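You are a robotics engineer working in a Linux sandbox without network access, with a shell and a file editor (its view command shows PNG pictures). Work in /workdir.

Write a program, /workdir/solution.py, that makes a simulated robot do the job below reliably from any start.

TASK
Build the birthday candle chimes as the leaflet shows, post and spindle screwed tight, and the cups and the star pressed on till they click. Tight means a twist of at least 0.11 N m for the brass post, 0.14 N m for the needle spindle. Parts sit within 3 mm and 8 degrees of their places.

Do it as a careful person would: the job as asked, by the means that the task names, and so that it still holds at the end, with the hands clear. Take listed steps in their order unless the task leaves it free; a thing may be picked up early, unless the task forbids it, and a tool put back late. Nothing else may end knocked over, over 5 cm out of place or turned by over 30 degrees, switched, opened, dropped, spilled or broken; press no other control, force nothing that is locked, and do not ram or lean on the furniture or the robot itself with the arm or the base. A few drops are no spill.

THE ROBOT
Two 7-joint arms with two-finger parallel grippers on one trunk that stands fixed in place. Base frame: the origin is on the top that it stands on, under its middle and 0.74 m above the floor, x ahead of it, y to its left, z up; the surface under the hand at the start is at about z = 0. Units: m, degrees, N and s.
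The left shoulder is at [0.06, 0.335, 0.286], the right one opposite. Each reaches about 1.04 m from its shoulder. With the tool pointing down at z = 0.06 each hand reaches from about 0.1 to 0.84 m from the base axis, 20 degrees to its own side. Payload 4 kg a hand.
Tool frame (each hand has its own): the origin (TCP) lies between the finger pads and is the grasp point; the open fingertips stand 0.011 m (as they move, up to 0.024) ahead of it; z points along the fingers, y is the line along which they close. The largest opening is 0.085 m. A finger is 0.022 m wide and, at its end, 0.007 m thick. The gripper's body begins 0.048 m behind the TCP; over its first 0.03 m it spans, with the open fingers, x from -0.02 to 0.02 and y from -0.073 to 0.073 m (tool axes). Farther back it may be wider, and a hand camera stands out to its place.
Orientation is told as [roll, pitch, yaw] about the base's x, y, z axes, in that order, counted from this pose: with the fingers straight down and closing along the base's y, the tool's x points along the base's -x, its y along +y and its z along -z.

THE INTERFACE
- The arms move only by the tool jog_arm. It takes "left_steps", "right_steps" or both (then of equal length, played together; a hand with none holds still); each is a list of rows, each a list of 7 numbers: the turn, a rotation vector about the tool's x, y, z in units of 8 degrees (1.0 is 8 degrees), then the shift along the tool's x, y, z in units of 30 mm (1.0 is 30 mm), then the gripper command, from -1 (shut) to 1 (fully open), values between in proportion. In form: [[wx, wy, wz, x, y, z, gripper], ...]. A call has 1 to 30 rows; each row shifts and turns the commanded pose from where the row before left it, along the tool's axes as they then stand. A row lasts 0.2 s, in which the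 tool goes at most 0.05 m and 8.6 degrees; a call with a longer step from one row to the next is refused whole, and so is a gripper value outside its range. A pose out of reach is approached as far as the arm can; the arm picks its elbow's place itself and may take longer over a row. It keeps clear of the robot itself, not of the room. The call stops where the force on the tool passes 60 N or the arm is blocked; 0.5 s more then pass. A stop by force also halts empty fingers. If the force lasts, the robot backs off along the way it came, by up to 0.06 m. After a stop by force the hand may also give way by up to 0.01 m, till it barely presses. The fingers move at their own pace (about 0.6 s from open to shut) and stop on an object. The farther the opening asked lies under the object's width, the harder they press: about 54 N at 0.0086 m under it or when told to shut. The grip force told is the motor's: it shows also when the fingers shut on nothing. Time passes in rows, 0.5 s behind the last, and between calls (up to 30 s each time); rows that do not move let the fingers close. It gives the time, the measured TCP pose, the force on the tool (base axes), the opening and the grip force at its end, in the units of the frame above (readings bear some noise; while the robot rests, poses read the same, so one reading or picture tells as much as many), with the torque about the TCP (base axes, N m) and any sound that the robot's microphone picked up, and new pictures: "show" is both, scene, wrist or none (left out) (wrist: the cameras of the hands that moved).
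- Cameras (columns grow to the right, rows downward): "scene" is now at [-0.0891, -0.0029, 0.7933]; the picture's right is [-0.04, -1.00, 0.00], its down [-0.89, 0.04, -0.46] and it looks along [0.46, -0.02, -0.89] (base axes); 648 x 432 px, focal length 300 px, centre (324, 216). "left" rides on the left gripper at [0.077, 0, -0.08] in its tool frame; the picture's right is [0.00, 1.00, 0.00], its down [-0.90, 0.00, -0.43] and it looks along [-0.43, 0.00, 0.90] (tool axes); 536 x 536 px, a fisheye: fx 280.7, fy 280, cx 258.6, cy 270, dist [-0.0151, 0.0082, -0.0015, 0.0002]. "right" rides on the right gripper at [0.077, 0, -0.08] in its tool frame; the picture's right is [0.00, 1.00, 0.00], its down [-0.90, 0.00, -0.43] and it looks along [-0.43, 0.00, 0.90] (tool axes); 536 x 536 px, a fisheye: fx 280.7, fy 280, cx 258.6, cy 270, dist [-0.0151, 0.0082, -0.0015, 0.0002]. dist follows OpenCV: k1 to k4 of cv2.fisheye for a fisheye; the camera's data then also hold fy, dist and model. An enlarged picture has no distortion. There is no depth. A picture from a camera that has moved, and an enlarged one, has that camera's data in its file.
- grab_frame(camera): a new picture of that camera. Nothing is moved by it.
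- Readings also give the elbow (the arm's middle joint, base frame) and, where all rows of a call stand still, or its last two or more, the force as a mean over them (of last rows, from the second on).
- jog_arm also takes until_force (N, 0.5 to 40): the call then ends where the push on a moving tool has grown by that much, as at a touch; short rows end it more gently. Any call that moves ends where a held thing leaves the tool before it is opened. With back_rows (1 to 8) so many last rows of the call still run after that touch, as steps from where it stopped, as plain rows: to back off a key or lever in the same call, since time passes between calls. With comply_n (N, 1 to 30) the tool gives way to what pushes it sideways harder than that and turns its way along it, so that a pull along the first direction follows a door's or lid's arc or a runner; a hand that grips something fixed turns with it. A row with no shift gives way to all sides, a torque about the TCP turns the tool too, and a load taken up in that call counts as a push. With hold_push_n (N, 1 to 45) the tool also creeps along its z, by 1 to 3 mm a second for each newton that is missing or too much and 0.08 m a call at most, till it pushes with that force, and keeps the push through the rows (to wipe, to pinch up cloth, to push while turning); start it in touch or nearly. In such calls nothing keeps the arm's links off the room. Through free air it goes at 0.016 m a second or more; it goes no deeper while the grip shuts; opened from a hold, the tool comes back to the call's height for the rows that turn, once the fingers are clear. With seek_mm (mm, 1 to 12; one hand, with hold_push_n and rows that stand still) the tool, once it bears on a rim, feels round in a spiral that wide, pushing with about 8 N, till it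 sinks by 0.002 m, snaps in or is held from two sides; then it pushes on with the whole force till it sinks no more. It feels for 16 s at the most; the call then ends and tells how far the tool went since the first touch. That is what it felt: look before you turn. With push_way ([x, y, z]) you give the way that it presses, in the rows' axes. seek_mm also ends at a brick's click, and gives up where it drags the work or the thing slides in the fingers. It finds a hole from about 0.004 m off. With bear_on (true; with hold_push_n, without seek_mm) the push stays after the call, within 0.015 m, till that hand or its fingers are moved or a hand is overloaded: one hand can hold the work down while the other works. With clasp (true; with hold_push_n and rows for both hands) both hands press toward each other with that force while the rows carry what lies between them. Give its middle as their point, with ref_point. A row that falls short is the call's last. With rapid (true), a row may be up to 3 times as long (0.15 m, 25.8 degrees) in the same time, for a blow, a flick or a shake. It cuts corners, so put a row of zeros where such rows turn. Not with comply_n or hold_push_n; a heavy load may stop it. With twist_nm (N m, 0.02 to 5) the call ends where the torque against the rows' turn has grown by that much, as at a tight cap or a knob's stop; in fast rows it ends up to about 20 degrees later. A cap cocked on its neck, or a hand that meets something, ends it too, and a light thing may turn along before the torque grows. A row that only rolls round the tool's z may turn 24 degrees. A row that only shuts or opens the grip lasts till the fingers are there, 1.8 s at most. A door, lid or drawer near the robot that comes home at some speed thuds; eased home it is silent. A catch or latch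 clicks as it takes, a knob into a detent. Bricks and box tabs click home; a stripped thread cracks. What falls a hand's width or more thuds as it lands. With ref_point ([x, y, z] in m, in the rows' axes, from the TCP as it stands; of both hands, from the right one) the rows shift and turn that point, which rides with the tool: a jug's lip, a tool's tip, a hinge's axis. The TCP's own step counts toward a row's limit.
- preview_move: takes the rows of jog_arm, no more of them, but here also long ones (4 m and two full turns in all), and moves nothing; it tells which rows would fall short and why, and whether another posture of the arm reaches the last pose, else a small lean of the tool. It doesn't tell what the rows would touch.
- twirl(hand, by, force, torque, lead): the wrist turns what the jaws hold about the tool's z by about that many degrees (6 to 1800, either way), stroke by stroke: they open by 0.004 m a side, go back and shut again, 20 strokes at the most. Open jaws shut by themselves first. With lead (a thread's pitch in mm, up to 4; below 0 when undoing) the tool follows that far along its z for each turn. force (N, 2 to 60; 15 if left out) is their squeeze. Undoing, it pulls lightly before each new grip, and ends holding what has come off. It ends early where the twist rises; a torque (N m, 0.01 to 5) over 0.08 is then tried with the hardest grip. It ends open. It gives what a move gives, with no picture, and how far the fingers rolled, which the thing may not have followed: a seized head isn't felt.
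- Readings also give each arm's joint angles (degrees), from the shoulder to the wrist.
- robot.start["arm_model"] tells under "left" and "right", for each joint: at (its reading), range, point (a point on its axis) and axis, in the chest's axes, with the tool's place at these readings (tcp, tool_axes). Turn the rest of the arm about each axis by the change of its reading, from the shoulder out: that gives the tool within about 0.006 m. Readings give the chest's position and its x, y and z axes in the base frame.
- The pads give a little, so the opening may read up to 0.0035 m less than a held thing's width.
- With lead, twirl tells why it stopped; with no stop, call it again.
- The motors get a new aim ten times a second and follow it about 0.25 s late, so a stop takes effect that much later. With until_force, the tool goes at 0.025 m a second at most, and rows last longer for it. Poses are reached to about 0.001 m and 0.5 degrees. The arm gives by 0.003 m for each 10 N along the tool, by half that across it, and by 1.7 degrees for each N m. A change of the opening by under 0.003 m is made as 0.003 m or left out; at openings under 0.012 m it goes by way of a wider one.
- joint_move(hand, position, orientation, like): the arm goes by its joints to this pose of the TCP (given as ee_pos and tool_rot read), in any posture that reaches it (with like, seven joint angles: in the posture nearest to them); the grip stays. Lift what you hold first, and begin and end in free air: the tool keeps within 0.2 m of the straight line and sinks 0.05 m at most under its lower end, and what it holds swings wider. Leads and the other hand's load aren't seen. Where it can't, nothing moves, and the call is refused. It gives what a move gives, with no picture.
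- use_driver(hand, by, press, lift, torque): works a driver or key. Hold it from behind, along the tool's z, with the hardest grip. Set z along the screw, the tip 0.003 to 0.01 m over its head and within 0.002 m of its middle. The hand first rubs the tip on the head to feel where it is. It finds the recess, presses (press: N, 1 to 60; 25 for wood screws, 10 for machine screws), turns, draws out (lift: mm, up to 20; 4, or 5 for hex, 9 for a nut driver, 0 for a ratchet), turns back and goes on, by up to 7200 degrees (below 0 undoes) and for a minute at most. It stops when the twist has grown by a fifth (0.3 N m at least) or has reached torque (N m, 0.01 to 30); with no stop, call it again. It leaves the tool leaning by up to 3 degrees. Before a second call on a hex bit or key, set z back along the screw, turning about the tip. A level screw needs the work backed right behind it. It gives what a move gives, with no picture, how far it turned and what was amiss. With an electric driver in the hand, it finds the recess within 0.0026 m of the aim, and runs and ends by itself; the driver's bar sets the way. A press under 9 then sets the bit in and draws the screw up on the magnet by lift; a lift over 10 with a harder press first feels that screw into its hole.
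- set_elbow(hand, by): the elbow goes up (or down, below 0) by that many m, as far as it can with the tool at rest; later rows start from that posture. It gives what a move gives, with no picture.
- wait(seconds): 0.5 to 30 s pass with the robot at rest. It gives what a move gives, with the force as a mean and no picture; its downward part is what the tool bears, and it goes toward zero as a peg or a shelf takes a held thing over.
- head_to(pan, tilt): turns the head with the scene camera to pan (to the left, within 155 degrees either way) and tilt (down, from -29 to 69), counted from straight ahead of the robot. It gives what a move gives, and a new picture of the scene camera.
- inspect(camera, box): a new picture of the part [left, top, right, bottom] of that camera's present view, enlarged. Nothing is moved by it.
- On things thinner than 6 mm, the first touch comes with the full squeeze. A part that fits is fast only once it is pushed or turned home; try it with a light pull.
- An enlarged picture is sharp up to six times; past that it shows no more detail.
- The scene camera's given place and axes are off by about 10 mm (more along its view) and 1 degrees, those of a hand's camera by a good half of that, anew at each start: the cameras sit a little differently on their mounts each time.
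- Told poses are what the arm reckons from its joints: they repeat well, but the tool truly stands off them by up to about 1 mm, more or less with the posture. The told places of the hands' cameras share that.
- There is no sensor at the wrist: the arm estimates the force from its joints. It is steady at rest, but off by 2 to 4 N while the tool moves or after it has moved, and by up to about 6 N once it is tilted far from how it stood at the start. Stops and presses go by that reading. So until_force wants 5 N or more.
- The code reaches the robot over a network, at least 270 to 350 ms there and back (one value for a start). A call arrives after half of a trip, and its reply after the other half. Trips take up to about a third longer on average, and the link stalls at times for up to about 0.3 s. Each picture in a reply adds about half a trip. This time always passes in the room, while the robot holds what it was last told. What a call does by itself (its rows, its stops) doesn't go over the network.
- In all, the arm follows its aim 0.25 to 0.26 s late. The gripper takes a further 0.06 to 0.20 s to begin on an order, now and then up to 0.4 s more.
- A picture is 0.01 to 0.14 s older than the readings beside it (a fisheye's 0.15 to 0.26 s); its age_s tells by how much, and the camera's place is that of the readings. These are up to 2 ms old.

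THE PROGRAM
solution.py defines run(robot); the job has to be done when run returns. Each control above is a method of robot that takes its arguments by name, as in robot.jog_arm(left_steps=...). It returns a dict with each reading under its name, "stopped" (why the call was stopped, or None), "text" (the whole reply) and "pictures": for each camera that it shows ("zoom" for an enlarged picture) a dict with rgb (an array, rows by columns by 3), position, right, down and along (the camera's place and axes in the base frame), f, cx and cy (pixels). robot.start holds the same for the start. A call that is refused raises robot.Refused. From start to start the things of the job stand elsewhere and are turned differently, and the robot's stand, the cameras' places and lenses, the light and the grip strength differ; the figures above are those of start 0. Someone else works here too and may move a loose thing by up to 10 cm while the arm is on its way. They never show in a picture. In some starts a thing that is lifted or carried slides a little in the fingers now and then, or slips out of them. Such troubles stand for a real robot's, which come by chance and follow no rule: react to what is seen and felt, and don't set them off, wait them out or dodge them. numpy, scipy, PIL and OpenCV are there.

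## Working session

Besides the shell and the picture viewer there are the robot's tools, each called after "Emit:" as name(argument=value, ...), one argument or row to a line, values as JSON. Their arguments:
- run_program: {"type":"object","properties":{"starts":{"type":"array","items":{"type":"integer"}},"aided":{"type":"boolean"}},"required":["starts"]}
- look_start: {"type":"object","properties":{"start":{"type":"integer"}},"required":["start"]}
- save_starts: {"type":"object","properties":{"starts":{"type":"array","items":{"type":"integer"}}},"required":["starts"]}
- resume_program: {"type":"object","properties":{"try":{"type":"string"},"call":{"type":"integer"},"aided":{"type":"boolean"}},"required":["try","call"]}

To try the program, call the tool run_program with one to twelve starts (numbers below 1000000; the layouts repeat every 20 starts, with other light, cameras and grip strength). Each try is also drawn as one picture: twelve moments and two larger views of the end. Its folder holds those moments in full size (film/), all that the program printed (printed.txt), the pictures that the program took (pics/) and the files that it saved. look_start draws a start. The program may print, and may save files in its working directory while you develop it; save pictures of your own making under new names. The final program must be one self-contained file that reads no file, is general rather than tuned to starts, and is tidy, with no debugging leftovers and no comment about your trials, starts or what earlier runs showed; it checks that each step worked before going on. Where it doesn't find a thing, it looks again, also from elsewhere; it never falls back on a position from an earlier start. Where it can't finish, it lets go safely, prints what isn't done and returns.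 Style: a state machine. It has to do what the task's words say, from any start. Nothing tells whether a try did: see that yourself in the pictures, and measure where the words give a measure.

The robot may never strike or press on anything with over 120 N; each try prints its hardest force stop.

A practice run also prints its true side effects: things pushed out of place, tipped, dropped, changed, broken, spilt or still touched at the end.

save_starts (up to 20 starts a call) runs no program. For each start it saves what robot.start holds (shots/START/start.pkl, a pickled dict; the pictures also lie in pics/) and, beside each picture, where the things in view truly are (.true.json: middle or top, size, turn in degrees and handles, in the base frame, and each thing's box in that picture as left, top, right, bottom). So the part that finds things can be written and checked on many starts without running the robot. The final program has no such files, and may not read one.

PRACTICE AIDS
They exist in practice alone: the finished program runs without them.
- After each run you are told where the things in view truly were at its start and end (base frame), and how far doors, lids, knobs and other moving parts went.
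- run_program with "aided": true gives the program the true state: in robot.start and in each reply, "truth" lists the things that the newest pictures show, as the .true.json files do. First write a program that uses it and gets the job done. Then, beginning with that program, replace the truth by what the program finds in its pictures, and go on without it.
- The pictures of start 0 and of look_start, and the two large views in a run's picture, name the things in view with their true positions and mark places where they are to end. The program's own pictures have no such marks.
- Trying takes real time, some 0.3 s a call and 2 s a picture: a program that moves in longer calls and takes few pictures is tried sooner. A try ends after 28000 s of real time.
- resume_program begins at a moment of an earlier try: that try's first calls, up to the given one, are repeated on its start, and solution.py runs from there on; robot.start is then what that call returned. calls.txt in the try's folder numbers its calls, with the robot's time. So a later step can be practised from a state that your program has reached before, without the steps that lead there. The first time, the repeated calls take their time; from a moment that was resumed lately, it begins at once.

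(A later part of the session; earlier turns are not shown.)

```bash
cd /workdir; ls; ls dev dev/src runs; wc -l dev/src/*; cat dev/src/a_head* dev/src/b_shapes* dev/src/c_parts*
```

```text
dev
layouts.txt
pics
runs
shots
solution.py
start0
dev:
base.py
both.sh
build.py
cal0.py
calls.py
data.py
ed.py
fix0.pkl
fixes.pkl
found.pkl
geo.py
geo2.py
geo3.py
harness.py
jumps.py
lib0.py
lib1.py
logs.py
mock.py
models1.py
mont.py
old_solution.py
recorder.py
shapefit.py
src
src_020
src_ctx3
src_ctx4
survey_exp.py
true_poses.pkl
twists.py
v0.py
view.py

dev/src:
a_head.py
b_shapes.py
c_parts.py
d_vision.py
e_fit.py
f_search.py
g_hand.py
h_plan.py
i_job.py

runs:
002_start1
003_start0
004_start0
005_start0
006_start0
007_start0
008_start0
009_start0
010_start0
011_start0
012_start0
013_start0
014_start0
015_start0
016_start0
017_start0
018_start1
018_start2
018_start3
018_start4
018_start5
018_start6
019_start10
019_start11
019_start12
019_start13
019_start14
019_start15
019_start16
019_start17
019_start18
019_start7
019_start8
019_start9
020_start0
020_start1
020_start11
020_start3
020_start5
020_start6
020_start7
020_start8
021_start22
021_start24
021_start29
021_start30
021_start32
021_start33
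021_start34
021_start35
021_start36
021_start37
021_start38
021_start39
  100 dev/src/a_head.py
  150 dev/src/b_shapes.py
  148 dev/src/c_parts.py
   70 dev/src/d_vision.py
  110 dev/src/e_fit.py
  191 dev/src/f_search.py
  332 dev/src/g_hand.py
  211 dev/src/h_plan.py
  523 dev/src/i_job.py
 1835 total
"""Builds the birthday candle chimes.

The hand cameras find each part by matching its outline. A planner picks a grasp that is clear of
the surroundings both where the part lies and where it goes. A state machine works through the
leaflet's steps and checks each of them before it goes on.

Poses are 4 x 4 matrices in the base frame, in metres. Shapes are written in millimetres, with z
up from the part's foot.
"""
import contextlib
import copy
import functools
import itertools
import math
import re
from collections import namedtuple
from dataclasses import dataclass, field
from enum import Enum

import cv2
import numpy as np
from numpy.linalg import inv, norm
from scipy.optimize import least_squares
from scipy.spatial.transform import Rotation

MM = 0.001
X, Y, Z = np.eye(3)
HERE = np.eye(4)
DOWN = np.diag([-1.0, 1, -1, 1])


# Poses

def rot(axes, degrees):
    return Rotation.from_euler(axes, degrees, degrees=True).as_matrix()


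def frame(place=(0, 0, 0), turn=HERE[:3, :3]):
    pose = np.eye(4)
    pose[:3, :3], pose[:3, 3] = turn, place
    return pose


def turned(axes, degrees):
    return frame(turn=rot(axes, degrees))


def apply(pose, points):
    return np.asarray(points) @ pose[:3, :3].T + pose[:3, 3]


def unit(vectors):
    return vectors / (norm(vectors, axis=-1, keepdims=True) + 1e-12)


def raised(pose, height):
    return frame(height * Z) @ pose


def nudge(pose, twist):
    """The pose shifted and turned about its own origin, along the axes it is given in."""
    return frame(pose[:3, 3] + twist[:3], Rotation.from_rotvec(twist[3:]).as_matrix() @ pose[:3, :3])


def between(a, b):
    """The twist that nudges pose a into pose b."""
    return np.r_[b[:3, 3] - a[:3, 3], Rotation.from_matrix(b[:3, :3] @ a[:3, :3].T).as_rotvec()]


def wrap(degrees, period=360):
    return (degrees + period / 2) % period - period / 2


def heading(vector):
    return np.degrees(np.arctan2(vector[1], vector[0]))


def angle(a, b):
    return np.degrees(np.arctan2(norm(np.cross(a, b), axis=-1), (a * b).sum(-1)))


def swing(a, b):
    """The least turn, as a rotation vector, that takes direction a to direction b."""
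    return unit(np.cross(a, b)) * np.radians(angle(a, b))


def tipped(pose, a, b):
    """The pose with the least turn about its origin that takes direction a to direction b."""
    return nudge(pose, np.r_[0, 0, 0, swing(a, b)])


def apart(a, b):
    """How many mm and degrees two poses differ by."""
    twist = between(a, b)
    return norm(twist[:3]) / MM, np.degrees(norm(twist[3:]))


def ring(radius, degrees):
    turn = np.radians(degrees)
    return np.c_[radius * np.cos(turn), radius * np.sin(turn)]


# Shapes

def along_lines(starts, ends, gap):
    """Points about a gap apart on the lines, and the direction of the line at each."""
    counts = np.ceil(norm(ends - starts, axis=1) / gap).astype(int)
    line = np.repeat(np.arange(len(counts)), counts)
    share = (np.arange(len(line)) - (np.cumsum(counts) - counts)[line] + 0.5) / counts[line]
    spans = (ends - starts)[line]
    return starts[line] + share[:, None] * spans, unit(spans)


def on_circles(radii, heights, gap):
    """Points about a gap apart on circles about z, their outward directions and their circles."""
    counts = np.where(radii > 0, np.clip(2 * np.pi * radii / gap, 8, 240), 0).astype(int)
    circle = np.repeat(np.arange(len(counts)), counts)
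    turn = 2 * np.pi * (np.arange(len(circle)) - (np.cumsum(counts) - counts)[circle]) / counts[circle]
    outward = np.c_[np.cos(turn), np.sin(turn), 0 * turn]
    return outward * radii[circle, None] + heights[circle, None] * Z, outward, circle


def through_box(points, eye, low, high):
    """Where the sight lines from the points to the eye enter and leave a box, and their directions."""
    ways = unit(eye - points) + 1e-12
    a, b = (low - points) / ways, (high - points) / ways
    near = np.maximum(np.minimum(a, b).max(-1), 0.4 * MM)
    far = np.minimum(np.maximum(a, b).min(-1), norm(eye - points, axis=-1))
    return near, far, ways


class Solid:
    """A body made from a flat outline. It lies between the corners low and high of its own frame."""
    CELL = 0.2 * MM

    def __init__(self, outline, pose, low, high):
        self.pose, self.back, self.low, self.high = pose, inv(pose), low, high
        self.corner = outline.min(0) - 4 * self.CELL
        cells = (outline - self.corner) / self.CELL
        mask = np.zeros((cells.max(0)[::-1] + 5).astype(int), np.uint8)
        cv2.fillPoly(mask, [np.round(cells * 16).astype(np.int32)], 1, shift=4)
        self.mask = cv2.erode(mask, np.ones((3, 3), np.uint8)) > 0

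    def in_outline(self, a, b):
        column = np.clip((a - self.corner[0]) / self.CELL + 0.5, 0, self.mask.shape[1] - 1)
        row = np.clip((b - self.corner[1]) / self.CELL + 0.5, 0, self.mask.shape[0] - 1)
        return self.mask[row.astype(int), column.astype(int)]

    def hides(self, points, eye):
        points = apply(self.back, points)
        near, far, ways = through_box(points, apply(self.back, eye), self.low, self.high)
        hit = far > near
        if hit.any():
            near, depth = near[hit, None], (far - near)[hit, None]
            steps = near + depth * np.linspace(0.01, 0.99, int(np.clip(depth.max() / MM, 3, 40)))
            hit[hit] = self.inside(points[hit, None] + steps[..., None] * ways[hit, None]).any(1)
        return hit


class Lathe(Solid):
    """A turned body. Its profile of (radius, height) runs out along the foot, up, and in again."""

    def __init__(self, profile, pose=HERE):
        self.profile = np.array(profile) * MM
        (_, bottom), (radius, top) = self.profile.min(0), self.profile.max(0)
        outline = np.vstack([self.profile, self.profile[::-1] * [-1, 1]])
        super().__init__(outline, pose, np.array([-radius, -radius, bottom]), np.array([radius, radius, top]))
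        self.normals = unit(np.diff(self.profile, axis=0))[:, ::-1] * [1, -1]
        self.sharp = (self.normals[1:] * self.normals[:-1]).sum(1) < np.cos(np.radians(33))

    def inside(self, points):
        return self.in_outline(np.hypot(points[..., 0], points[..., 1]), points[..., 2])

    def edges(self, eye, gap):
        points, outward, circle = on_circles(*self.profile[1:-1].T, gap)
        sight = np.c_[((eye - points) * outward).sum(1), eye[2] - points[:, 2]]
        before, after = ((sight * self.normals[circle + k]).sum(1) > 0 for k in (0, 1))
        shown = np.where(self.sharp[circle], before | after, before != after)
        level = (self.profile[:-1] * self.normals).sum(1) - self.normals[:, 1] * eye[2]
        cosine = level / (self.normals[:, 0] * np.hypot(eye[0], eye[1]) + 1e-12)
        sides = np.tile(np.flatnonzero(np.abs(cosine) < 1), 2)
        turn = heading(eye) + np.degrees(np.arccos(cosine[sides])) * np.repeat([-1, 1], len(sides) // 2)
        ends = (np.c_[ring(self.profile[k, 0], turn), self.profile[k, 1]] for k in (sides, sides + 1))
        flanks, ways = along_lines(*ends, gap)
        return np.vstack([points[shown], flanks]), np.vstack([np.cross(Z, outward[shown]), ways])

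    def surface(self, gap):
        section = np.vstack([self.profile, along_lines(self.profile[:-1], self.profile[1:], gap)[0]])
        return on_circles(*section.T, gap)[0]


class Prism(Solid):
    """A plate with an outline of (x, y) between two heights."""

    def __init__(self, outline, bottom, top, pose=HERE):
        outline = np.array(outline) * MM
        super().__init__(outline, pose, np.r_[outline.min(0), bottom * MM], np.r_[outline.max(0), top * MM])
        lower, upper = (np.c_[outline, np.full(len(outline), z * MM)] for z in (bottom, top))
        lines = [(upper, np.roll(upper, 1, 0))]
        if top - bottom > 1:
            lines += [(lower, np.roll(lower, 1, 0)), (lower, upper)]
        self.starts, self.ends = map(np.vstack, zip(*lines))

    def inside(self, points):
        return self.in_outline(points[..., 0], points[..., 1]) & (
            np.abs(2 * points[..., 2] - self.low[2] - self.high[2]) < self.high[2] - self.low[2] - self.CELL)

    def edges(self, eye, gap):
        return along_lines(self.starts, self.ends, gap)

    def surface(self, gap):
        x, y = np.mgrid[self.low[0] + gap / 2:self.high[0]:gap, self.low[1] + gap / 2:self.high[1]:gap]
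        x, y = x[self.in_outline(x, y)], y[self.in_outline(x, y)]
        faces = [np.c_[x, y, np.full(len(x), z)] for z in (self.low[2], self.high[2])]
        return np.vstack([self.starts, self.edges(None, gap)[0], *faces])


class Shape:
    """Solids that belong together."""

    def __init__(self, *solids):
        self.solids = solids
        self.points = np.vstack([apply(solid.pose, solid.surface(4 * MM)) for solid in solids])
        self.middle = (self.points.min(0) + self.points.max(0)) / 2
        self.radius = norm(self.points - self.middle, axis=1).max()

    def hides(self, points, eye):
        hidden = np.zeros(len(points), bool)
        if (norm(np.cross(unit(points - eye), self.middle - eye), axis=1) < self.radius).any():
            for solid in self.solids:
                hidden[~hidden] = solid.hides(points[~hidden], eye)
        return hidden

    def edges(self, eye, gap):
        """Points on the outlines and creases that the eye sees, and the edge's direction at each."""
        found = []
        for solid in self.solids:
            points, ways = solid.edges(apply(solid.back, eye), gap)
            found.append((apply(solid.pose, points), ways @ solid.pose[:3, :3].T))
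        points, ways = map(np.vstack, zip(*found))
        seen = ~self.hides(points, eye)
        return points[seen], ways[seen]


def oblong(length, width):
    return np.array([(-1, -1), (1, -1), (1, 1), (-1, 1)]) * (length / 2, width / 2)


def at(x, y, z=0):
    return frame(np.array([x, y, z]) * MM)


# The parts

Grip = namedtuple("Grip", "low high width squeeze turns", defaults=[range(0, 360, 15)])
Grip.__doc__ = """The stretch of a part's axis that the pads close on, its width there and how much less to open,
in mm, and the turns about the axis at which the fingers may close."""


@dataclass(eq=False)
class Kind:
    name: str
    shape: Shape
    count: int = 1
    tints: tuple = ()
    usual: tuple = ((0, 0),)  # roll and pitch of the ways it lies in the kit
    rests: tuple = ((0, 0),)  # roll and pitch of the ways it can lie on a flat top
    holder: float = 0  # the height at which it stands in its holder, in mm
    period: float = 0  # the turn about z after which it looks the same; 0 for a turned part
    grip: Grip = None


BRASS, COPPER, RED, WHITE, BLUE = range(5)
HOLES = [at(*place) for place in ring(60, [45, 135, 225, 315])]
PINS = [at(44, 0), at(-44, 0)]
VANE = [(7, -2.1), (58.3, -17.2), (64.4, 0), (58.3, 17.2), (7, 2.1)]
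STRIKER = [(0, 0), (1.3, 0.3), (2.2, 1.3), (2.5, 2.5), (2.2, 3.7), (1.3, 4.7), (0, 5)]

BASE = Kind("base", Shape(
    Lathe([(0, 0), (85, 0), (85, 20.5), (84.6, 21.6), (83.5, 22), (0, 22)]),
    Lathe([(0, 22), (14, 22), (14, 26), (3, 26), (3, 37), (2, 38), (0, 38)]),
    *(Lathe([(0, 21.9), (6, 22), (0, 22.1)], hole) for hole in HOLES)),
    tints=(BLUE,), period=90)
POST = Kind("post", Shape(
    Lathe([(0, 0), (11, 0), (11, 18), (6.5, 18), (6.5, 67), (11, 67), (11, 80), (3, 80), (3, 96), (2, 97), (0, 97)])),
    tints=(BRASS,), rests=((0, 0), (0, 90)), holder=12, grip=Grip(67, 80, 22, 6))
CUP = Kind("cup", Shape(
    Lathe([(0, 0), (3.7, 0), (5, 1.3), (5, 12), (18, 12), (18, 13.5), (10, 13.5), (10, 33), (8.3, 33), (7, 31.7),
           (7, 14), (0, 14)])),
    count=4, tints=(BRASS,), usual=((0, 0), (0, 41)), rests=((0, 0), (0, 41), (0, 112), (0, 180)),
    grip=Grip(14, 33, 20, 6))
CANDLE = Kind("candle", Shape(
    Lathe([(0, 0), (6.5, 0), (6.5, 74), (1.2, 82.7), (0, 83)])),
    count=4, tints=(RED,), rests=((0, 0), (0, 90)), holder=6, grip=Grip(48, 74, 13, 3))
BRACKET = Kind("bracket", Shape(
    Prism(oblong(103.5, 13.5), 0.5, 4.5),
    Lathe([(0, 1), (4.1, 1), (4.1, 0), (11, 0), (11, 8), (4.1, 8), (4.1, 1.1), (0, 1.1)]),
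    *(Lathe([(0, 4.5), (6, 4.5), (6, 8), (2, 8), (2, 33.5), (0, 33.5)], pin) for pin in PINS)),
    tints=(WHITE,), rests=((0, 0), (110, 0)), holder=22, period=180, grip=Grip(0, 8, 22, 6, (0, 180)))
SPINDLE = Kind("spindle", Shape(
    Lathe([(0, 0), (11, 0), (11, 18.3), (2.8, 18.3), (2.8, 84), (0.5, 88), (0, 88)])),
    tints=(BRASS, WHITE), usual=((0, 97),), rests=((0, 0), (0, 97)), grip=Grip(0, 18.3, 22, 7))
BELL = Kind("bell", Shape(
    Lathe([(0, 0), (18, 0), (18, 8), (16.6, 12.6), (12, 17), (3, 19.5), (2.7, 18.3), (2.7, 5), (0, 5)])),
    count=2, tints=(COPPER,), usual=((0, 0), (0, 24)), rests=((0, 0), (0, 165)), grip=Grip(0, 8, 36, 3.5))
WHEEL = Kind("wheel", Shape(
    Lathe([(0, 52), (8, 52), (8, 86.5), (2.5, 86.5), (2.5, 94), (0, 94)]),
    *(Prism(VANE, -0.3, 0.3, at(0, 0, 61.5) @ turned("xz", [25, turn])) for turn in range(0, 360, 45)),
    *(Lathe(STRIKER, at(*place)) for place in ring(63, [45, 135, 225, 315]))),
    tints=(BRASS,), rests=((0, 0), (0, 155)), holder=18, period=90, grip=Grip(70, 86, 16, 6))
STAR = Kind("star", Shape(
    Prism(ring(np.tile([20, 9], 5), range(90, 450, 36)) + (0, 27.8), -2.8, 2.8, turned("x", 90)),
    Lathe([(0, 9), (2.6, 9), (2.6, 0), (7, 0), (7, 14), (4, 20), (0, 20)])),
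    tints=(BRASS,), usual=((97, 0), (97, 25), (97, -25)), rests=((0, 0), (97, 0)), period=180,
    grip=Grip(10.5, 12.7, 23.6, 4.6, (90, 270)))

# The board's origin is under the bracket, the rack's in the middle of the row of candles.
BOARD = Kind("board", Shape(
    Prism(oblong(270, 225), 0, 12, at(65, 77.5)),
    *(Prism(oblong(8, 40), 12, 22, at(x, 0)) for x in (-37, 37)),
    *(Lathe([(0, 12), (2.5, 12), (2.5, top), (0, top)], at(x, y))
      for x, y, top in [(-45, 155, 22), (20, 75, 20), (100, 0, 26), (165, 0, 26), (120, 115, 92)])),
    period=360)
RACK = Kind("rack", Shape(
    Prism(oblong(240, 150), 0, 22, at(0, -40)),
    *(Lathe([(0, 21.9), (5.7, 22), (0, 22.1)], at(x, -80)) for x in (-90, -30, 30, 90))),
    period=360)
SLABS = BASE, BOARD, RACK


@dataclass(eq=False)
class Step:
    """A step of the leaflet. Heights are in mm above the part's final place."""
    kind: Kind
    carrier: Kind
    places: list
    entry: float  # where the part first meets its carrier
    loose: float = 0  # where it sits till it is pressed or screwed home
    hold: Grip = None  # how it is held from above for that
    twist: float = 0  # the least twist of a tight thread, in N m


STEPS = [
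    Step(POST, BASE, [at(0, 0, 26)], 12, 3, Grip(67, 80, 22, 3), 0.11),
    Step(CUP, BASE, [hole @ at(0, 0, 13) for hole in HOLES], 9, 1, Grip(14.5, 33, 20, 10)),
    Step(CANDLE, CUP, [at(0, 0, 14)], 19),
    Step(BRACKET, POST, [at(0, 0, 80)], 17),
    Step(SPINDLE, POST, [at(0, 0, 88)], 9, 6, Grip(36, 70, 5.8, 5.8), 0.14),
    Step(BELL, BRACKET, [pin @ at(0, 0, 8) for pin in PINS], 26),
    Step(WHEEL, SPINDLE, [at(0, 0, 14)], 22),
    Step(STAR, WHEEL, [at(0, 0, 86)], 8, 1, Grip(21.5, 45, 5.6, 5.6, (0, 180))),
]


class Seat(namedtuple("Seat", "step carrier number")):
    @property
    def pose(self):
        return self.carrier.pose @ self.step.places[self.number]


@dataclass(eq=False)
class Thing:
    kind: Kind
    pose: np.ndarray
    seat: Seat = None
    fast: bool = False
    moves: int = 0  # how often it was laid elsewhere
    failures: list = field(default_factory=list)  # the grasps that went wrong

    @property
    def middle(self):
        return apply(self.pose, self.kind.shape.middle)

    @property
    def points(self):
        return apply(self.pose, self.kind.shape.points)


def joined(things):
    """The things as one shape, in the frame of the first."""
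    solids = []
    for thing in things:
        for solid in map(copy.copy, thing.kind.shape.solids):
            solid.pose = inv(things[0].pose) @ thing.pose @ solid.pose
            solid.back = inv(solid.pose)
            solids.append(solid)
    return Shape(*solids)


def ground(things, points):
    """The height of the table, or of the slab that lies on it, under each point."""
    heights = np.zeros(points.shape[:-1])
    for thing in things:
        if thing.kind in SLABS:
            slab = thing.kind.shape.solids[0]
            local = apply(inv(thing.pose @ slab.pose), points) * [1.03, 1.03, 0] + slab.high[2] / 2 * Z
            heights = np.maximum(heights, slab.inside(local) * slab.high[2])
    return heights
```

```bash
cd /workdir; cat dev/src/d_vision* dev/src/e_fit* dev/src/f_search*
```

```text
# Seeing

def hidden(points, eye, bodies):
    """Which of the points the bodies, each a shape and its pose, hide from the eye."""
    behind = np.zeros(len(points), bool)
    for shape, pose in bodies:
        back = inv(pose)
        behind[~behind] = shape.hides(apply(back, points[~behind]), apply(back, eye))
    return behind


class View:
    """A pinhole picture and the pose of its camera: x right, y down, z along the view."""

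    def __init__(self, rgb, pose, focal, centre, hiders=()):
        self.rgb, self.focal, self.centre, self.hiders = rgb, focal, np.array(centre), hiders
        self.pose, self.back, self.eye = pose, inv(pose), pose[:3, 3]
        self.size = np.array(rgb.shape[1::-1])
        self.gradients = {}

    def project(self, points):
        local = apply(self.back, points)
        return local[..., :2] / np.maximum(local[..., 2:], MM) * self.focal + self.centre

    def on_level(self, pixels, height):
        """The points at that height which the pixels show."""
        rays = np.c_[(pixels - self.centre) / self.focal, np.ones(len(pixels))] @ self.pose[:3, :3].T
        return self.eye + rays * (height - self.eye[2]) / rays[:, 2:]

    def frames(self, points):
        pixels = self.project(points)
        return ((pixels > 3) & (pixels < self.size - 4)).all(-1)

    def sees(self, points, things):
        seen = self.frames(points)
        seen[seen] = ~hidden(points[seen], self.eye, [*self.hiders, *((thing.kind.shape, thing.pose) for thing in things)])
        return seen

    def gradient(self, blur):
        if blur not in self.gradients:
            lab = cv2.GaussianBlur(cv2.cvtColor(self.rgb.astype(np.float32) / 255, cv2.COLOR_RGB2Lab), (0, 0), blur)
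            across, down = (cv2.Scharr(lab, -1, k, 1 - k, scale=blur / 32) for k in (1, 0))
            pairs = (across, across), (across, down), (down, down)
            self.gradients[blur] = np.dstack([np.einsum("ijk,ijk->ij", a, b) for a, b in pairs])
        return self.gradients[blur]


def edge_strength(tensor, nx, ny):
    """How much more the colour changes along the normal than across it."""
    xx, xy, yy = tensor[..., 0], tensor[..., 1], tensor[..., 2]
    along = np.maximum(xx * (nx * nx) + xy * (2 * nx * ny) + yy * (ny * ny), 0)
    return np.maximum(np.sqrt(along) - np.sqrt(np.maximum(xx + yy - along, 0)), 0)


def from_above(views, low, high, pixel):
    """Pictures from one eye, joined into the straight-down view of the table between two corners."""
    eye = views[0].eye
    size = np.ceil((np.array(high) - low)[::-1] / pixel).astype(int)
    pose = frame(eye, np.c_[-Y, -X, -Z])
    joined = View(np.zeros((*size[::-1], 3), np.uint8), pose, eye[2] / pixel, (high - eye[:2])[::-1] / pixel)
    corners = np.array([(0, 0), (1, 0), (1, 1), (0, 1)], np.float32) * size.astype(np.float32)
    for view in sorted(views, key=lambda v: v.focal):
        warp = cv2.getPerspectiveTransform(view.project(joined.on_level(corners, 0)).astype(np.float32), corners)
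        shrink = view.focal / joined.focal
        source = cv2.GaussianBlur(view.rgb, (0, 0), 0.35 * shrink) if shrink > 1.3 else view.rgb
        covered = cv2.warpPerspective(np.full(view.size[::-1], 255, np.uint8), warp, size) == 255
        joined.rgb[covered] = cv2.warpPerspective(source, warp, size)[covered]
    return joined


Fit = namedtuple("Fit", "pose information score")
FINE = 0.8 * MM


def known_to(shift, turn, axes=HERE, lever=(0, 0, 0)):
    """The information matrix of a pose known to so many mm and degrees, at a lever from its origin."""
    change = np.eye(6)
    change[:3, 3:] = np.cross(np.eye(3), lever).T
    change = np.kron(np.eye(2), axes[:3, :3].T) @ change
    return change.T / np.r_[np.ones(3) * shift * MM, np.ones(3) * np.radians(turn)] ** 2 @ change


def loosened(information, shift, turn):
    return inv(inv(information) + inv(known_to(shift, turn)))


def find_edges(shape, pose, view, others, reach):
    """Looks for the picture's edges across those of the shape.

    Gives the edge points, how each moves in the picture, how far off the clearest edges lie there
    and how clear they are. Lengths in the picture are counted in units of the reach.
    """
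    pixel = norm(apply(pose, shape.middle) - view.eye) / view.focal
    reach = max(reach / pixel, 3)
    points, ways = shape.edges(apply(inv(pose), view.eye), max(shape.radius / 20, 3 * pixel))
    points, ways = apply(pose, points), ways @ pose[:3, :3].T
    seen = view.sees(points, others) & (norm(np.cross(ways, unit(points - view.eye)), axis=1) > 0.25)
    points, ways = points[seen], ways[seen]
    if not len(points):
        return points, ways, np.zeros((0, 4)), np.zeros((0, 4))
    pixels, local = view.project(points), apply(view.back, points)
    normals = unit(view.project(points + 0.1 * MM * ways) - pixels)[:, ::-1] * [1, -1]
    steps = np.linspace(-1, 1, int(np.clip(3 * reach, 13, 61)))
    probes = (pixels[:, None] + reach * steps[:, None] * normals[:, None]).astype(np.float32)
    tensor = cv2.remap(view.gradient(1.2 if reach < 25 else 2.4), probes, None, cv2.INTER_LINEAR)
    strength = edge_strength(tensor, normals[:, :1], normals[:, 1:])
    left, middle, right = strength[:, :-2], strength[:, 1:-1], strength[:, 2:]
    crests = middle * ((middle >= left) & (middle > right))
    best = np.arange(len(points))[:, None], np.argsort(-crests)[:, :4]
    share = (left - right)[best] / np.minimum((left - 2 * middle + right)[best], -1e-6) / 2
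    offsets = steps[1 + best[1]] + np.clip(share, -0.5, 0.5) * (steps[1] - steps[0])
    slopes = np.c_[normals, -(normals * local[:, :2]).sum(1) / local[:, 2]] * view.focal / local[:, 2:] / reach
    return points, slopes @ view.pose[:3, :3].T, offsets, crests[best] ** 2 / (crests[best] ** 2 + 0.5)


def fit(shape, expected, prior, views, others=(), reach=4 * MM):
    """The pose near the expected one at which the shape's edges lie on those of the pictures.

    Each round follows many starts at once, since like edges lie side by side. The shape's size is
    free by a little, so that it is not trusted too far as a sign of distance. The score is the
    share of the edges that were found.
    """
    pose, chance, votes = expected, np.random.default_rng(0), 60
    weights = np.diag([0] * 6 + [0.005 ** -2])
    weights[:6, :6] = prior
    for width in [reach, *np.geomspace(reach, FINE, 1 + math.ceil(math.log2(reach / FINE)))]:
        edges = [find_edges(shape, pose, view, others, width) for view in views]
        points, slopes, offsets, clear = map(np.concatenate, zip(*edges))
        if len(points) < 12:
            return Fit(expected, prior, 0)
        growth = (slopes * (points - apply(pose, shape.middle))).sum(1)
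        jacobian = np.c_[slopes, np.cross(points - pose[:3, 3], slopes), growth]
        drift = np.r_[between(expected, pose), 0]
        scatter = np.linalg.cholesky(inv(weights + 25 * jacobian.T @ jacobian / len(points)))
        steps = chance.normal(size=(40, 7)) @ scatter.T * np.linspace(0, 1.5, 40)[:, None]
        for tolerance in np.geomspace(0.35, max(0.08, 0.3 * FINE / width), 7):
            misfit = offsets - (steps @ jacobian.T)[..., None]
            match = clear * np.exp(-0.5 * (misfit / tolerance) ** 2)
            weighted = jacobian.T * match.max(2)[:, None] * votes / len(points) / tolerance ** 2
            normal = weighted @ jacobian + weights
            targets = offsets[np.arange(len(points)), match.argmax(2)]
            steps = np.linalg.solve(normal, weighted @ targets[..., None] - (weights @ drift)[:, None])[..., 0]
        scores = match.max(2).mean(1)
        best = np.argmax(votes * scores - ((steps + drift) @ weights * (steps + drift)).sum(1) / 2)
        pose = nudge(pose, steps[best, :6])
    return Fit(pose, inv(inv(normal[best])[:6, :6]), scores[best])


def camera_error(views, fits):
    """How a hand camera sits off its told pose, and the pose of the flat-lying thing it saw."""
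    scales = [np.linalg.cholesky(loosened(found.information, 0.4, 0.06)).T for found in fits]

    def poses(guess):
        return nudge(HERE, guess[:6]), frame([*guess[6:8], 0], rot("z", guess[8]))

    def misfit(guess):
        error, pose = poses(guess)
        seen = [view.pose @ inv(error) @ view.back @ pose for view in views]
        return np.r_[guess[:3] / 0.01, guess[3:6] / 0.02,
                     np.ravel([scale @ between(f.pose, s) for scale, f, s in zip(scales, fits, seen)])]

    first = fits[0].pose
    guess = np.r_[np.zeros(6), first[:2, 3], heading(first[:, 0])]
    return poses(least_squares(misfit, guess, x_scale=[MM] * 8 + [0.1], loss="soft_l1").x)


def calibration(views, base):
    """A camera's error and the base's pose from views of the base, and how well each view then shows it there."""
    error = HERE

    def fits(prior, reach):
        return [fit(BASE.shape, base, prior, [view], reach=reach * MM) for view in views]

    for prior, reach in (known_to(10, 1), 16), (known_to(5, 1), 3):
        more, base = camera_error(views, fits(prior, reach))
        views = [View(view.rgb, view.pose @ more, view.focal, view.centre, view.hiders) for view in views]
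        error = error @ more
    return error, base, [found.score for found in fits(known_to(0.3, 0.2), 1)]


def tints_of(rgb):
    """For each of the parts' colours, how well each pixel has it, from 0 to 1."""
    red, green, blue = np.log(cv2.GaussianBlur(rgb, (0, 0), 0.8).astype(np.float32) + 2).transpose(2, 0, 1)
    green, blue, lit = green - red, blue - green, red > 3
    yellow = green - blue / 2.2
    wood = np.median(yellow[lit & (blue < -0.4)]) if (lit & (blue < -0.4)).any() else 0
    margins = [(yellow - wood - 0.08) / 0.08, np.minimum(-0.66 - green, green - blue + 0.1) / 0.12,
               np.minimum(-0.72 - green, blue - green) / 0.12, np.minimum((blue + 0.45) / 0.3, (0.08 - blue) / 0.1),
               (blue - 0.02) / 0.08]
    return np.clip(0.5 + np.array(margins), 0, 1) * lit


def edge_maps(view):
    """For each of eight directions, how clear an edge lies at or beside each pixel, from 0 to 1."""
    maps = []
    for nx, ny in ring(1, np.arange(8) * 22.5).astype(np.float32):
        strength = edge_strength(view.gradient(1.0), nx, ny)
        step = np.array([round(ny), round(nx)])
        crest = (strength >= np.roll(strength, step, (0, 1))) & (strength >= np.roll(strength, -step, (0, 1)))
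        clear = crest * strength ** 2 / (strength ** 2 + 1)
        maps.append(np.maximum(cv2.dilate(clear, np.ones((3, 3))), 0.5 * cv2.dilate(clear, np.ones((5, 5)))))
    return np.array(maps)


def resting(kind, turn, level):
    """The pose of a part so turned, with its middle over the origin and its lowest point at the level."""
    middle = turn @ kind.shape.middle
    return frame([-middle[0], -middle[1], level - (kind.shape.points @ turn[2]).min()], turn)


@functools.cache
def template(shape, way):
    """Sixty of the edge points that are seen from afar along this way, and their directions."""
    way = unit(np.array(way))
    points, ways = shape.edges(shape.middle + 0.35 * way, shape.radius / 20)
    length = np.cumsum(norm(np.cross(ways, way), axis=1))
    chosen = np.searchsorted(length, (np.arange(60) + 0.5) / 60 * length[-1])
    return points[chosen], ways[chosen]


def match(kind, pose, view, maps, tile):
    """Slides a resting part over a straight-down view's edge maps. Yields the scores and poses at the peaks."""
    margin = (maps.shape[1] - view.size[1]) // 2
    windows = np.lib.stride_tricks.sliding_window_view(maps, (tile, tile), (1, 2))
    height = np.median(apply(pose, kind.shape.points)[:, 2])

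    def placed(pixel):
        return frame(view.on_level(np.array([pixel]), height)[0] * [1, 1, 0]) @ pose

    for corner in itertools.product(*(range(0, size, tile) for size in view.size)):
        centred = placed(np.add(corner, tile // 2))
        way = unit((view.eye - apply(centred, kind.shape.middle)) @ pose[:3, :3])
        points, ways = template(kind.shape, tuple(np.round(7 * way)))
        pixels, ahead = view.project(apply(centred, [points, points + MM * ways]))
        directions = np.round(heading((ahead - pixels).T) / 22.5 + 4).astype(int) % 8
        columns, rows = np.clip(pixels + 0.5 + margin - tile // 2, 0, np.array(windows.shape[2:0:-1]) - 1).astype(int).T
        scores = windows[directions, rows, columns].sum(0, dtype=np.uint16)
        least = 0.35 * 255 * len(points)
        if scores.max() > least:
            peaks = (scores > least) & (scores == cv2.dilate(scores, np.ones((9, 9))))
            for row, column in np.argwhere(peaks):
                yield scores[row, column] / 255 / len(points), placed(np.add(corner, (column, row)))


class Sight:
    """The pictures taken from one place, of the table about a spot."""

    def __init__(self, views, spot, span):
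        self.views = views
        self.overhead = functools.cache(lambda pixel: from_above(views, spot[:2] - span, spot[:2] + span, pixel))
        self.edges = functools.cache(lambda pixel: edge_maps(self.overhead(pixel)))
        self.tints = functools.cache(lambda pixel: tints_of(self.overhead(pixel).rgb))

    def cards(self, pixel):
        """The outlines, in pixels, of the leaflets that stand behind the work."""
        view = self.overhead(pixel)
        white = np.uint8(self.tints(pixel)[WHITE] > 0.95)
        white[max(0, int(view.project([0.42, 0, 0])[1])):] = 0
        for step, size in (cv2.MORPH_CLOSE, 0.006), (cv2.MORPH_OPEN, 0.018):
            white = cv2.morphologyEx(white, step, np.ones([int(size / pixel) | 1] * 2))
        outlines = cv2.findContours(white, cv2.RETR_EXTERNAL, cv2.CHAIN_APPROX_SIMPLE)[0]
        return [cv2.convexHull(outline)[:, 0] for outline in outlines if cv2.contourArea(outline) * pixel ** 2 > 0.001]

    def card_points(self):
        """Points on the leaflets, which lean back from their lower edges."""
        feet = [self.overhead(0.00125).on_level(outline, 0) for outline in self.cards(0.00125)]
        feet = np.vstack([np.zeros((0, 3)), *(along_lines(foot, np.roll(foot, 1, 0), 0.015)[0] for foot in feet)])
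        return (feet + np.arange(0, 0.26, 0.015)[:, None, None] * [0.6, 0, 1]).reshape(-1, 3)

    def candidates(self, kind, rests, known):
        """Scores and rough poses of what looks like the kind and is none of the known things."""
        pixel = 0.00125 if kind.shape.radius < 0.06 else 0.0025
        view = self.overhead(pixel)
        tint = cv2.dilate(self.tints(pixel)[list(kind.tints)].max(0), np.ones((5, 5)))
        taken = np.zeros(tint.shape, np.uint8)
        cv2.fillPoly(taken, self.cards(pixel), 1)
        for thing in known:
            points = thing.points
            points = points[view.frames(points) & (points[:, 2] > (0.024 if thing.kind in SLABS else -1))]
            taken[tuple(view.project(points).round().astype(int).T[::-1])] = 1
        taken = cv2.dilate(taken, np.ones((5, 5)))
        maps = np.pad(np.uint8(self.edges(pixel) * (55 + 200 * tint) * (1 - 0.8 * taken)), ((0, 0), (150, 150), (150, 150)))
        for rest in rests:
            period = 360 if any(rest) else kind.period
            sway = kind.shape.radius * (1 if kind.period else np.sin(np.radians(rest[1])))
            for yaw in np.linspace(0, period, int(np.radians(period) * sway / (3.5 * pixel)) + 1, endpoint=False):
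                pose = resting(kind, rot("xyz", [*rest, yaw]), 0.006)
                heights = apply(pose, kind.shape.points)[:, 2]
                tile = int(np.clip(1.5 * (view.eye[2] - heights.mean()) / heights.std(), 20, 112))
                yield from match(kind, pose, view, maps, tile)


def discover(kind, count, rests, sights, known):
    """Up to so many things of the kind in the sights, apart from the known ones, each with its views."""
    rough = [(score, pose, sight) for sight in sights for score, pose in sight.candidates(kind, rests, known)]
    rough.sort(key=lambda candidate: -candidate[0])
    spots, fits = [], []
    for score, pose, sight in rough:
        if score < 0.6 * rough[0][0]:
            break
        marks = apply(pose, [kind.shape.middle, kind.shape.middle + 0.02 * Z])
        tried = next((spot for spot in spots if norm(spot[0][1][0] - marks[0]) < 0.02), [])
        if not tried and len(spots) < count + 3:
            spots.append(tried)
        elif len(tried) in (0, 3) or any(s is sight and norm(marks - m, axis=1).max() < 0.007 for s, m in tried):
            continue
        tried.append((sight, marks))
        views = [view for view in sight.views if view.frames(marks).any()] or sight.views
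        found = fit(kind.shape, pose, known_to([5, 5, 10], [12, 12, 8], lever=marks[0] - pose[:3, 3]), views)
        fits.append((score + found.score, Thing(kind, found.pose), views))
    things = []
    for score, thing, views in sorted(fits, key=lambda found: -found[0]):
        if score > 1.1 and all(norm(thing.middle[:2] - other.middle[:2]) > 0.02 for other, _ in things):
            things.append((thing, views))
    return things[:count]


def nearest_rest(kind, pose):
    """The pose tipped about the part's middle into the nearest way in which it can lie flat."""
    spins = rot("z", np.arange(0, 360, kind.period or 2)[:, None])
    ups = (rot("xy", kind.rests)[:, 2] @ spins).reshape(-1, 3) @ pose[:3, :3].T
    middle = frame(kind.shape.middle)
    return tipped(pose @ middle, ups[ups[:, 2].argmax()], Z) @ inv(middle)


def grounded(kind, pose, eye, level):
    """The pose moved along the line of sight till the part touches the level, and the lever to where it does."""
    for _ in range(3):
        points = apply(pose, kind.shape.points)
        heights = points[:, 2] - level(points)
        lever = points[heights.argmin()] - pose[:3, 3]
        way = apply(pose, kind.shape.middle) - eye
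        pose = frame(-way / way[2] * heights.min()) @ pose
    return pose, lever


def locate(kind, guess, views, others):
    """Fits a loose part. One picture tells its distance badly, so the ways in which it may rest are tried."""
    def refined(start, level, shift, turn):
        pose, lever = grounded(kind, start, views[-1].eye, level)
        return fit(kind.shape, pose, known_to(shift, turn, lever=lever), views, others, 2 * MM)

    top = functools.partial(ground, others)
    free = fit(kind.shape, guess, known_to([4, 4, 6], 8, lever=guess[:3, :3] @ kind.shape.middle), views, others)
    options = [(0, refined(free.pose, top, [2, 2, 0.5], 3))]
    if grounded(kind, free.pose, views[-1].eye, top)[0][2, 3] < free.pose[2, 3] + 3 * MM:
        options.append((-0.16, free))
    flat = nearest_rest(kind, free.pose)
    if apart(flat, free.pose)[1] < 35:
        options.append((0.06, refined(flat, top, [2, 2, 0.1], [0.3, 0.3, 4])))
        if kind.holder and angle(flat[:3, 2], Z) < 1:
            options.append((0.1, refined(flat, lambda _: kind.holder * MM, [2, 2, 0.1], [0.5, 0.5, 4])))
    return max(options, key=lambda option: option[0] + option[1].score)[1]


def holders(kind, parts, sights, others):
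    """The board under the bracket or the rack under the candles, which lie one way round or the other."""
    if kind is BRACKET and parts:
        holder, spot, way = BOARD, parts[0].pose[:3, 3], parts[0].pose[:3, 0]
    elif kind is CANDLE and len(parts) > 1:
        a, b = max(itertools.combinations([part.middle for part in parts], 2), key=lambda pair: norm(pair[0] - pair[1]))
        holder, spot, way = RACK, (a + b) / 2, b - a
    else:
        return []
    views = [view for sight in sights for view in sight.views]
    guesses = [frame(spot * [1, 1, 0], rot("z", heading(way) + turn)) for turn in (0, 180)]
    prior = known_to([4, 4, 0.1], [0.05, 0.05, 2])
    fits = [fit(holder.shape, guess, prior, views, others, 8 * MM) for guess in guesses]
    return [Thing(holder, max(fits, key=lambda found: found.score).pose)]
```

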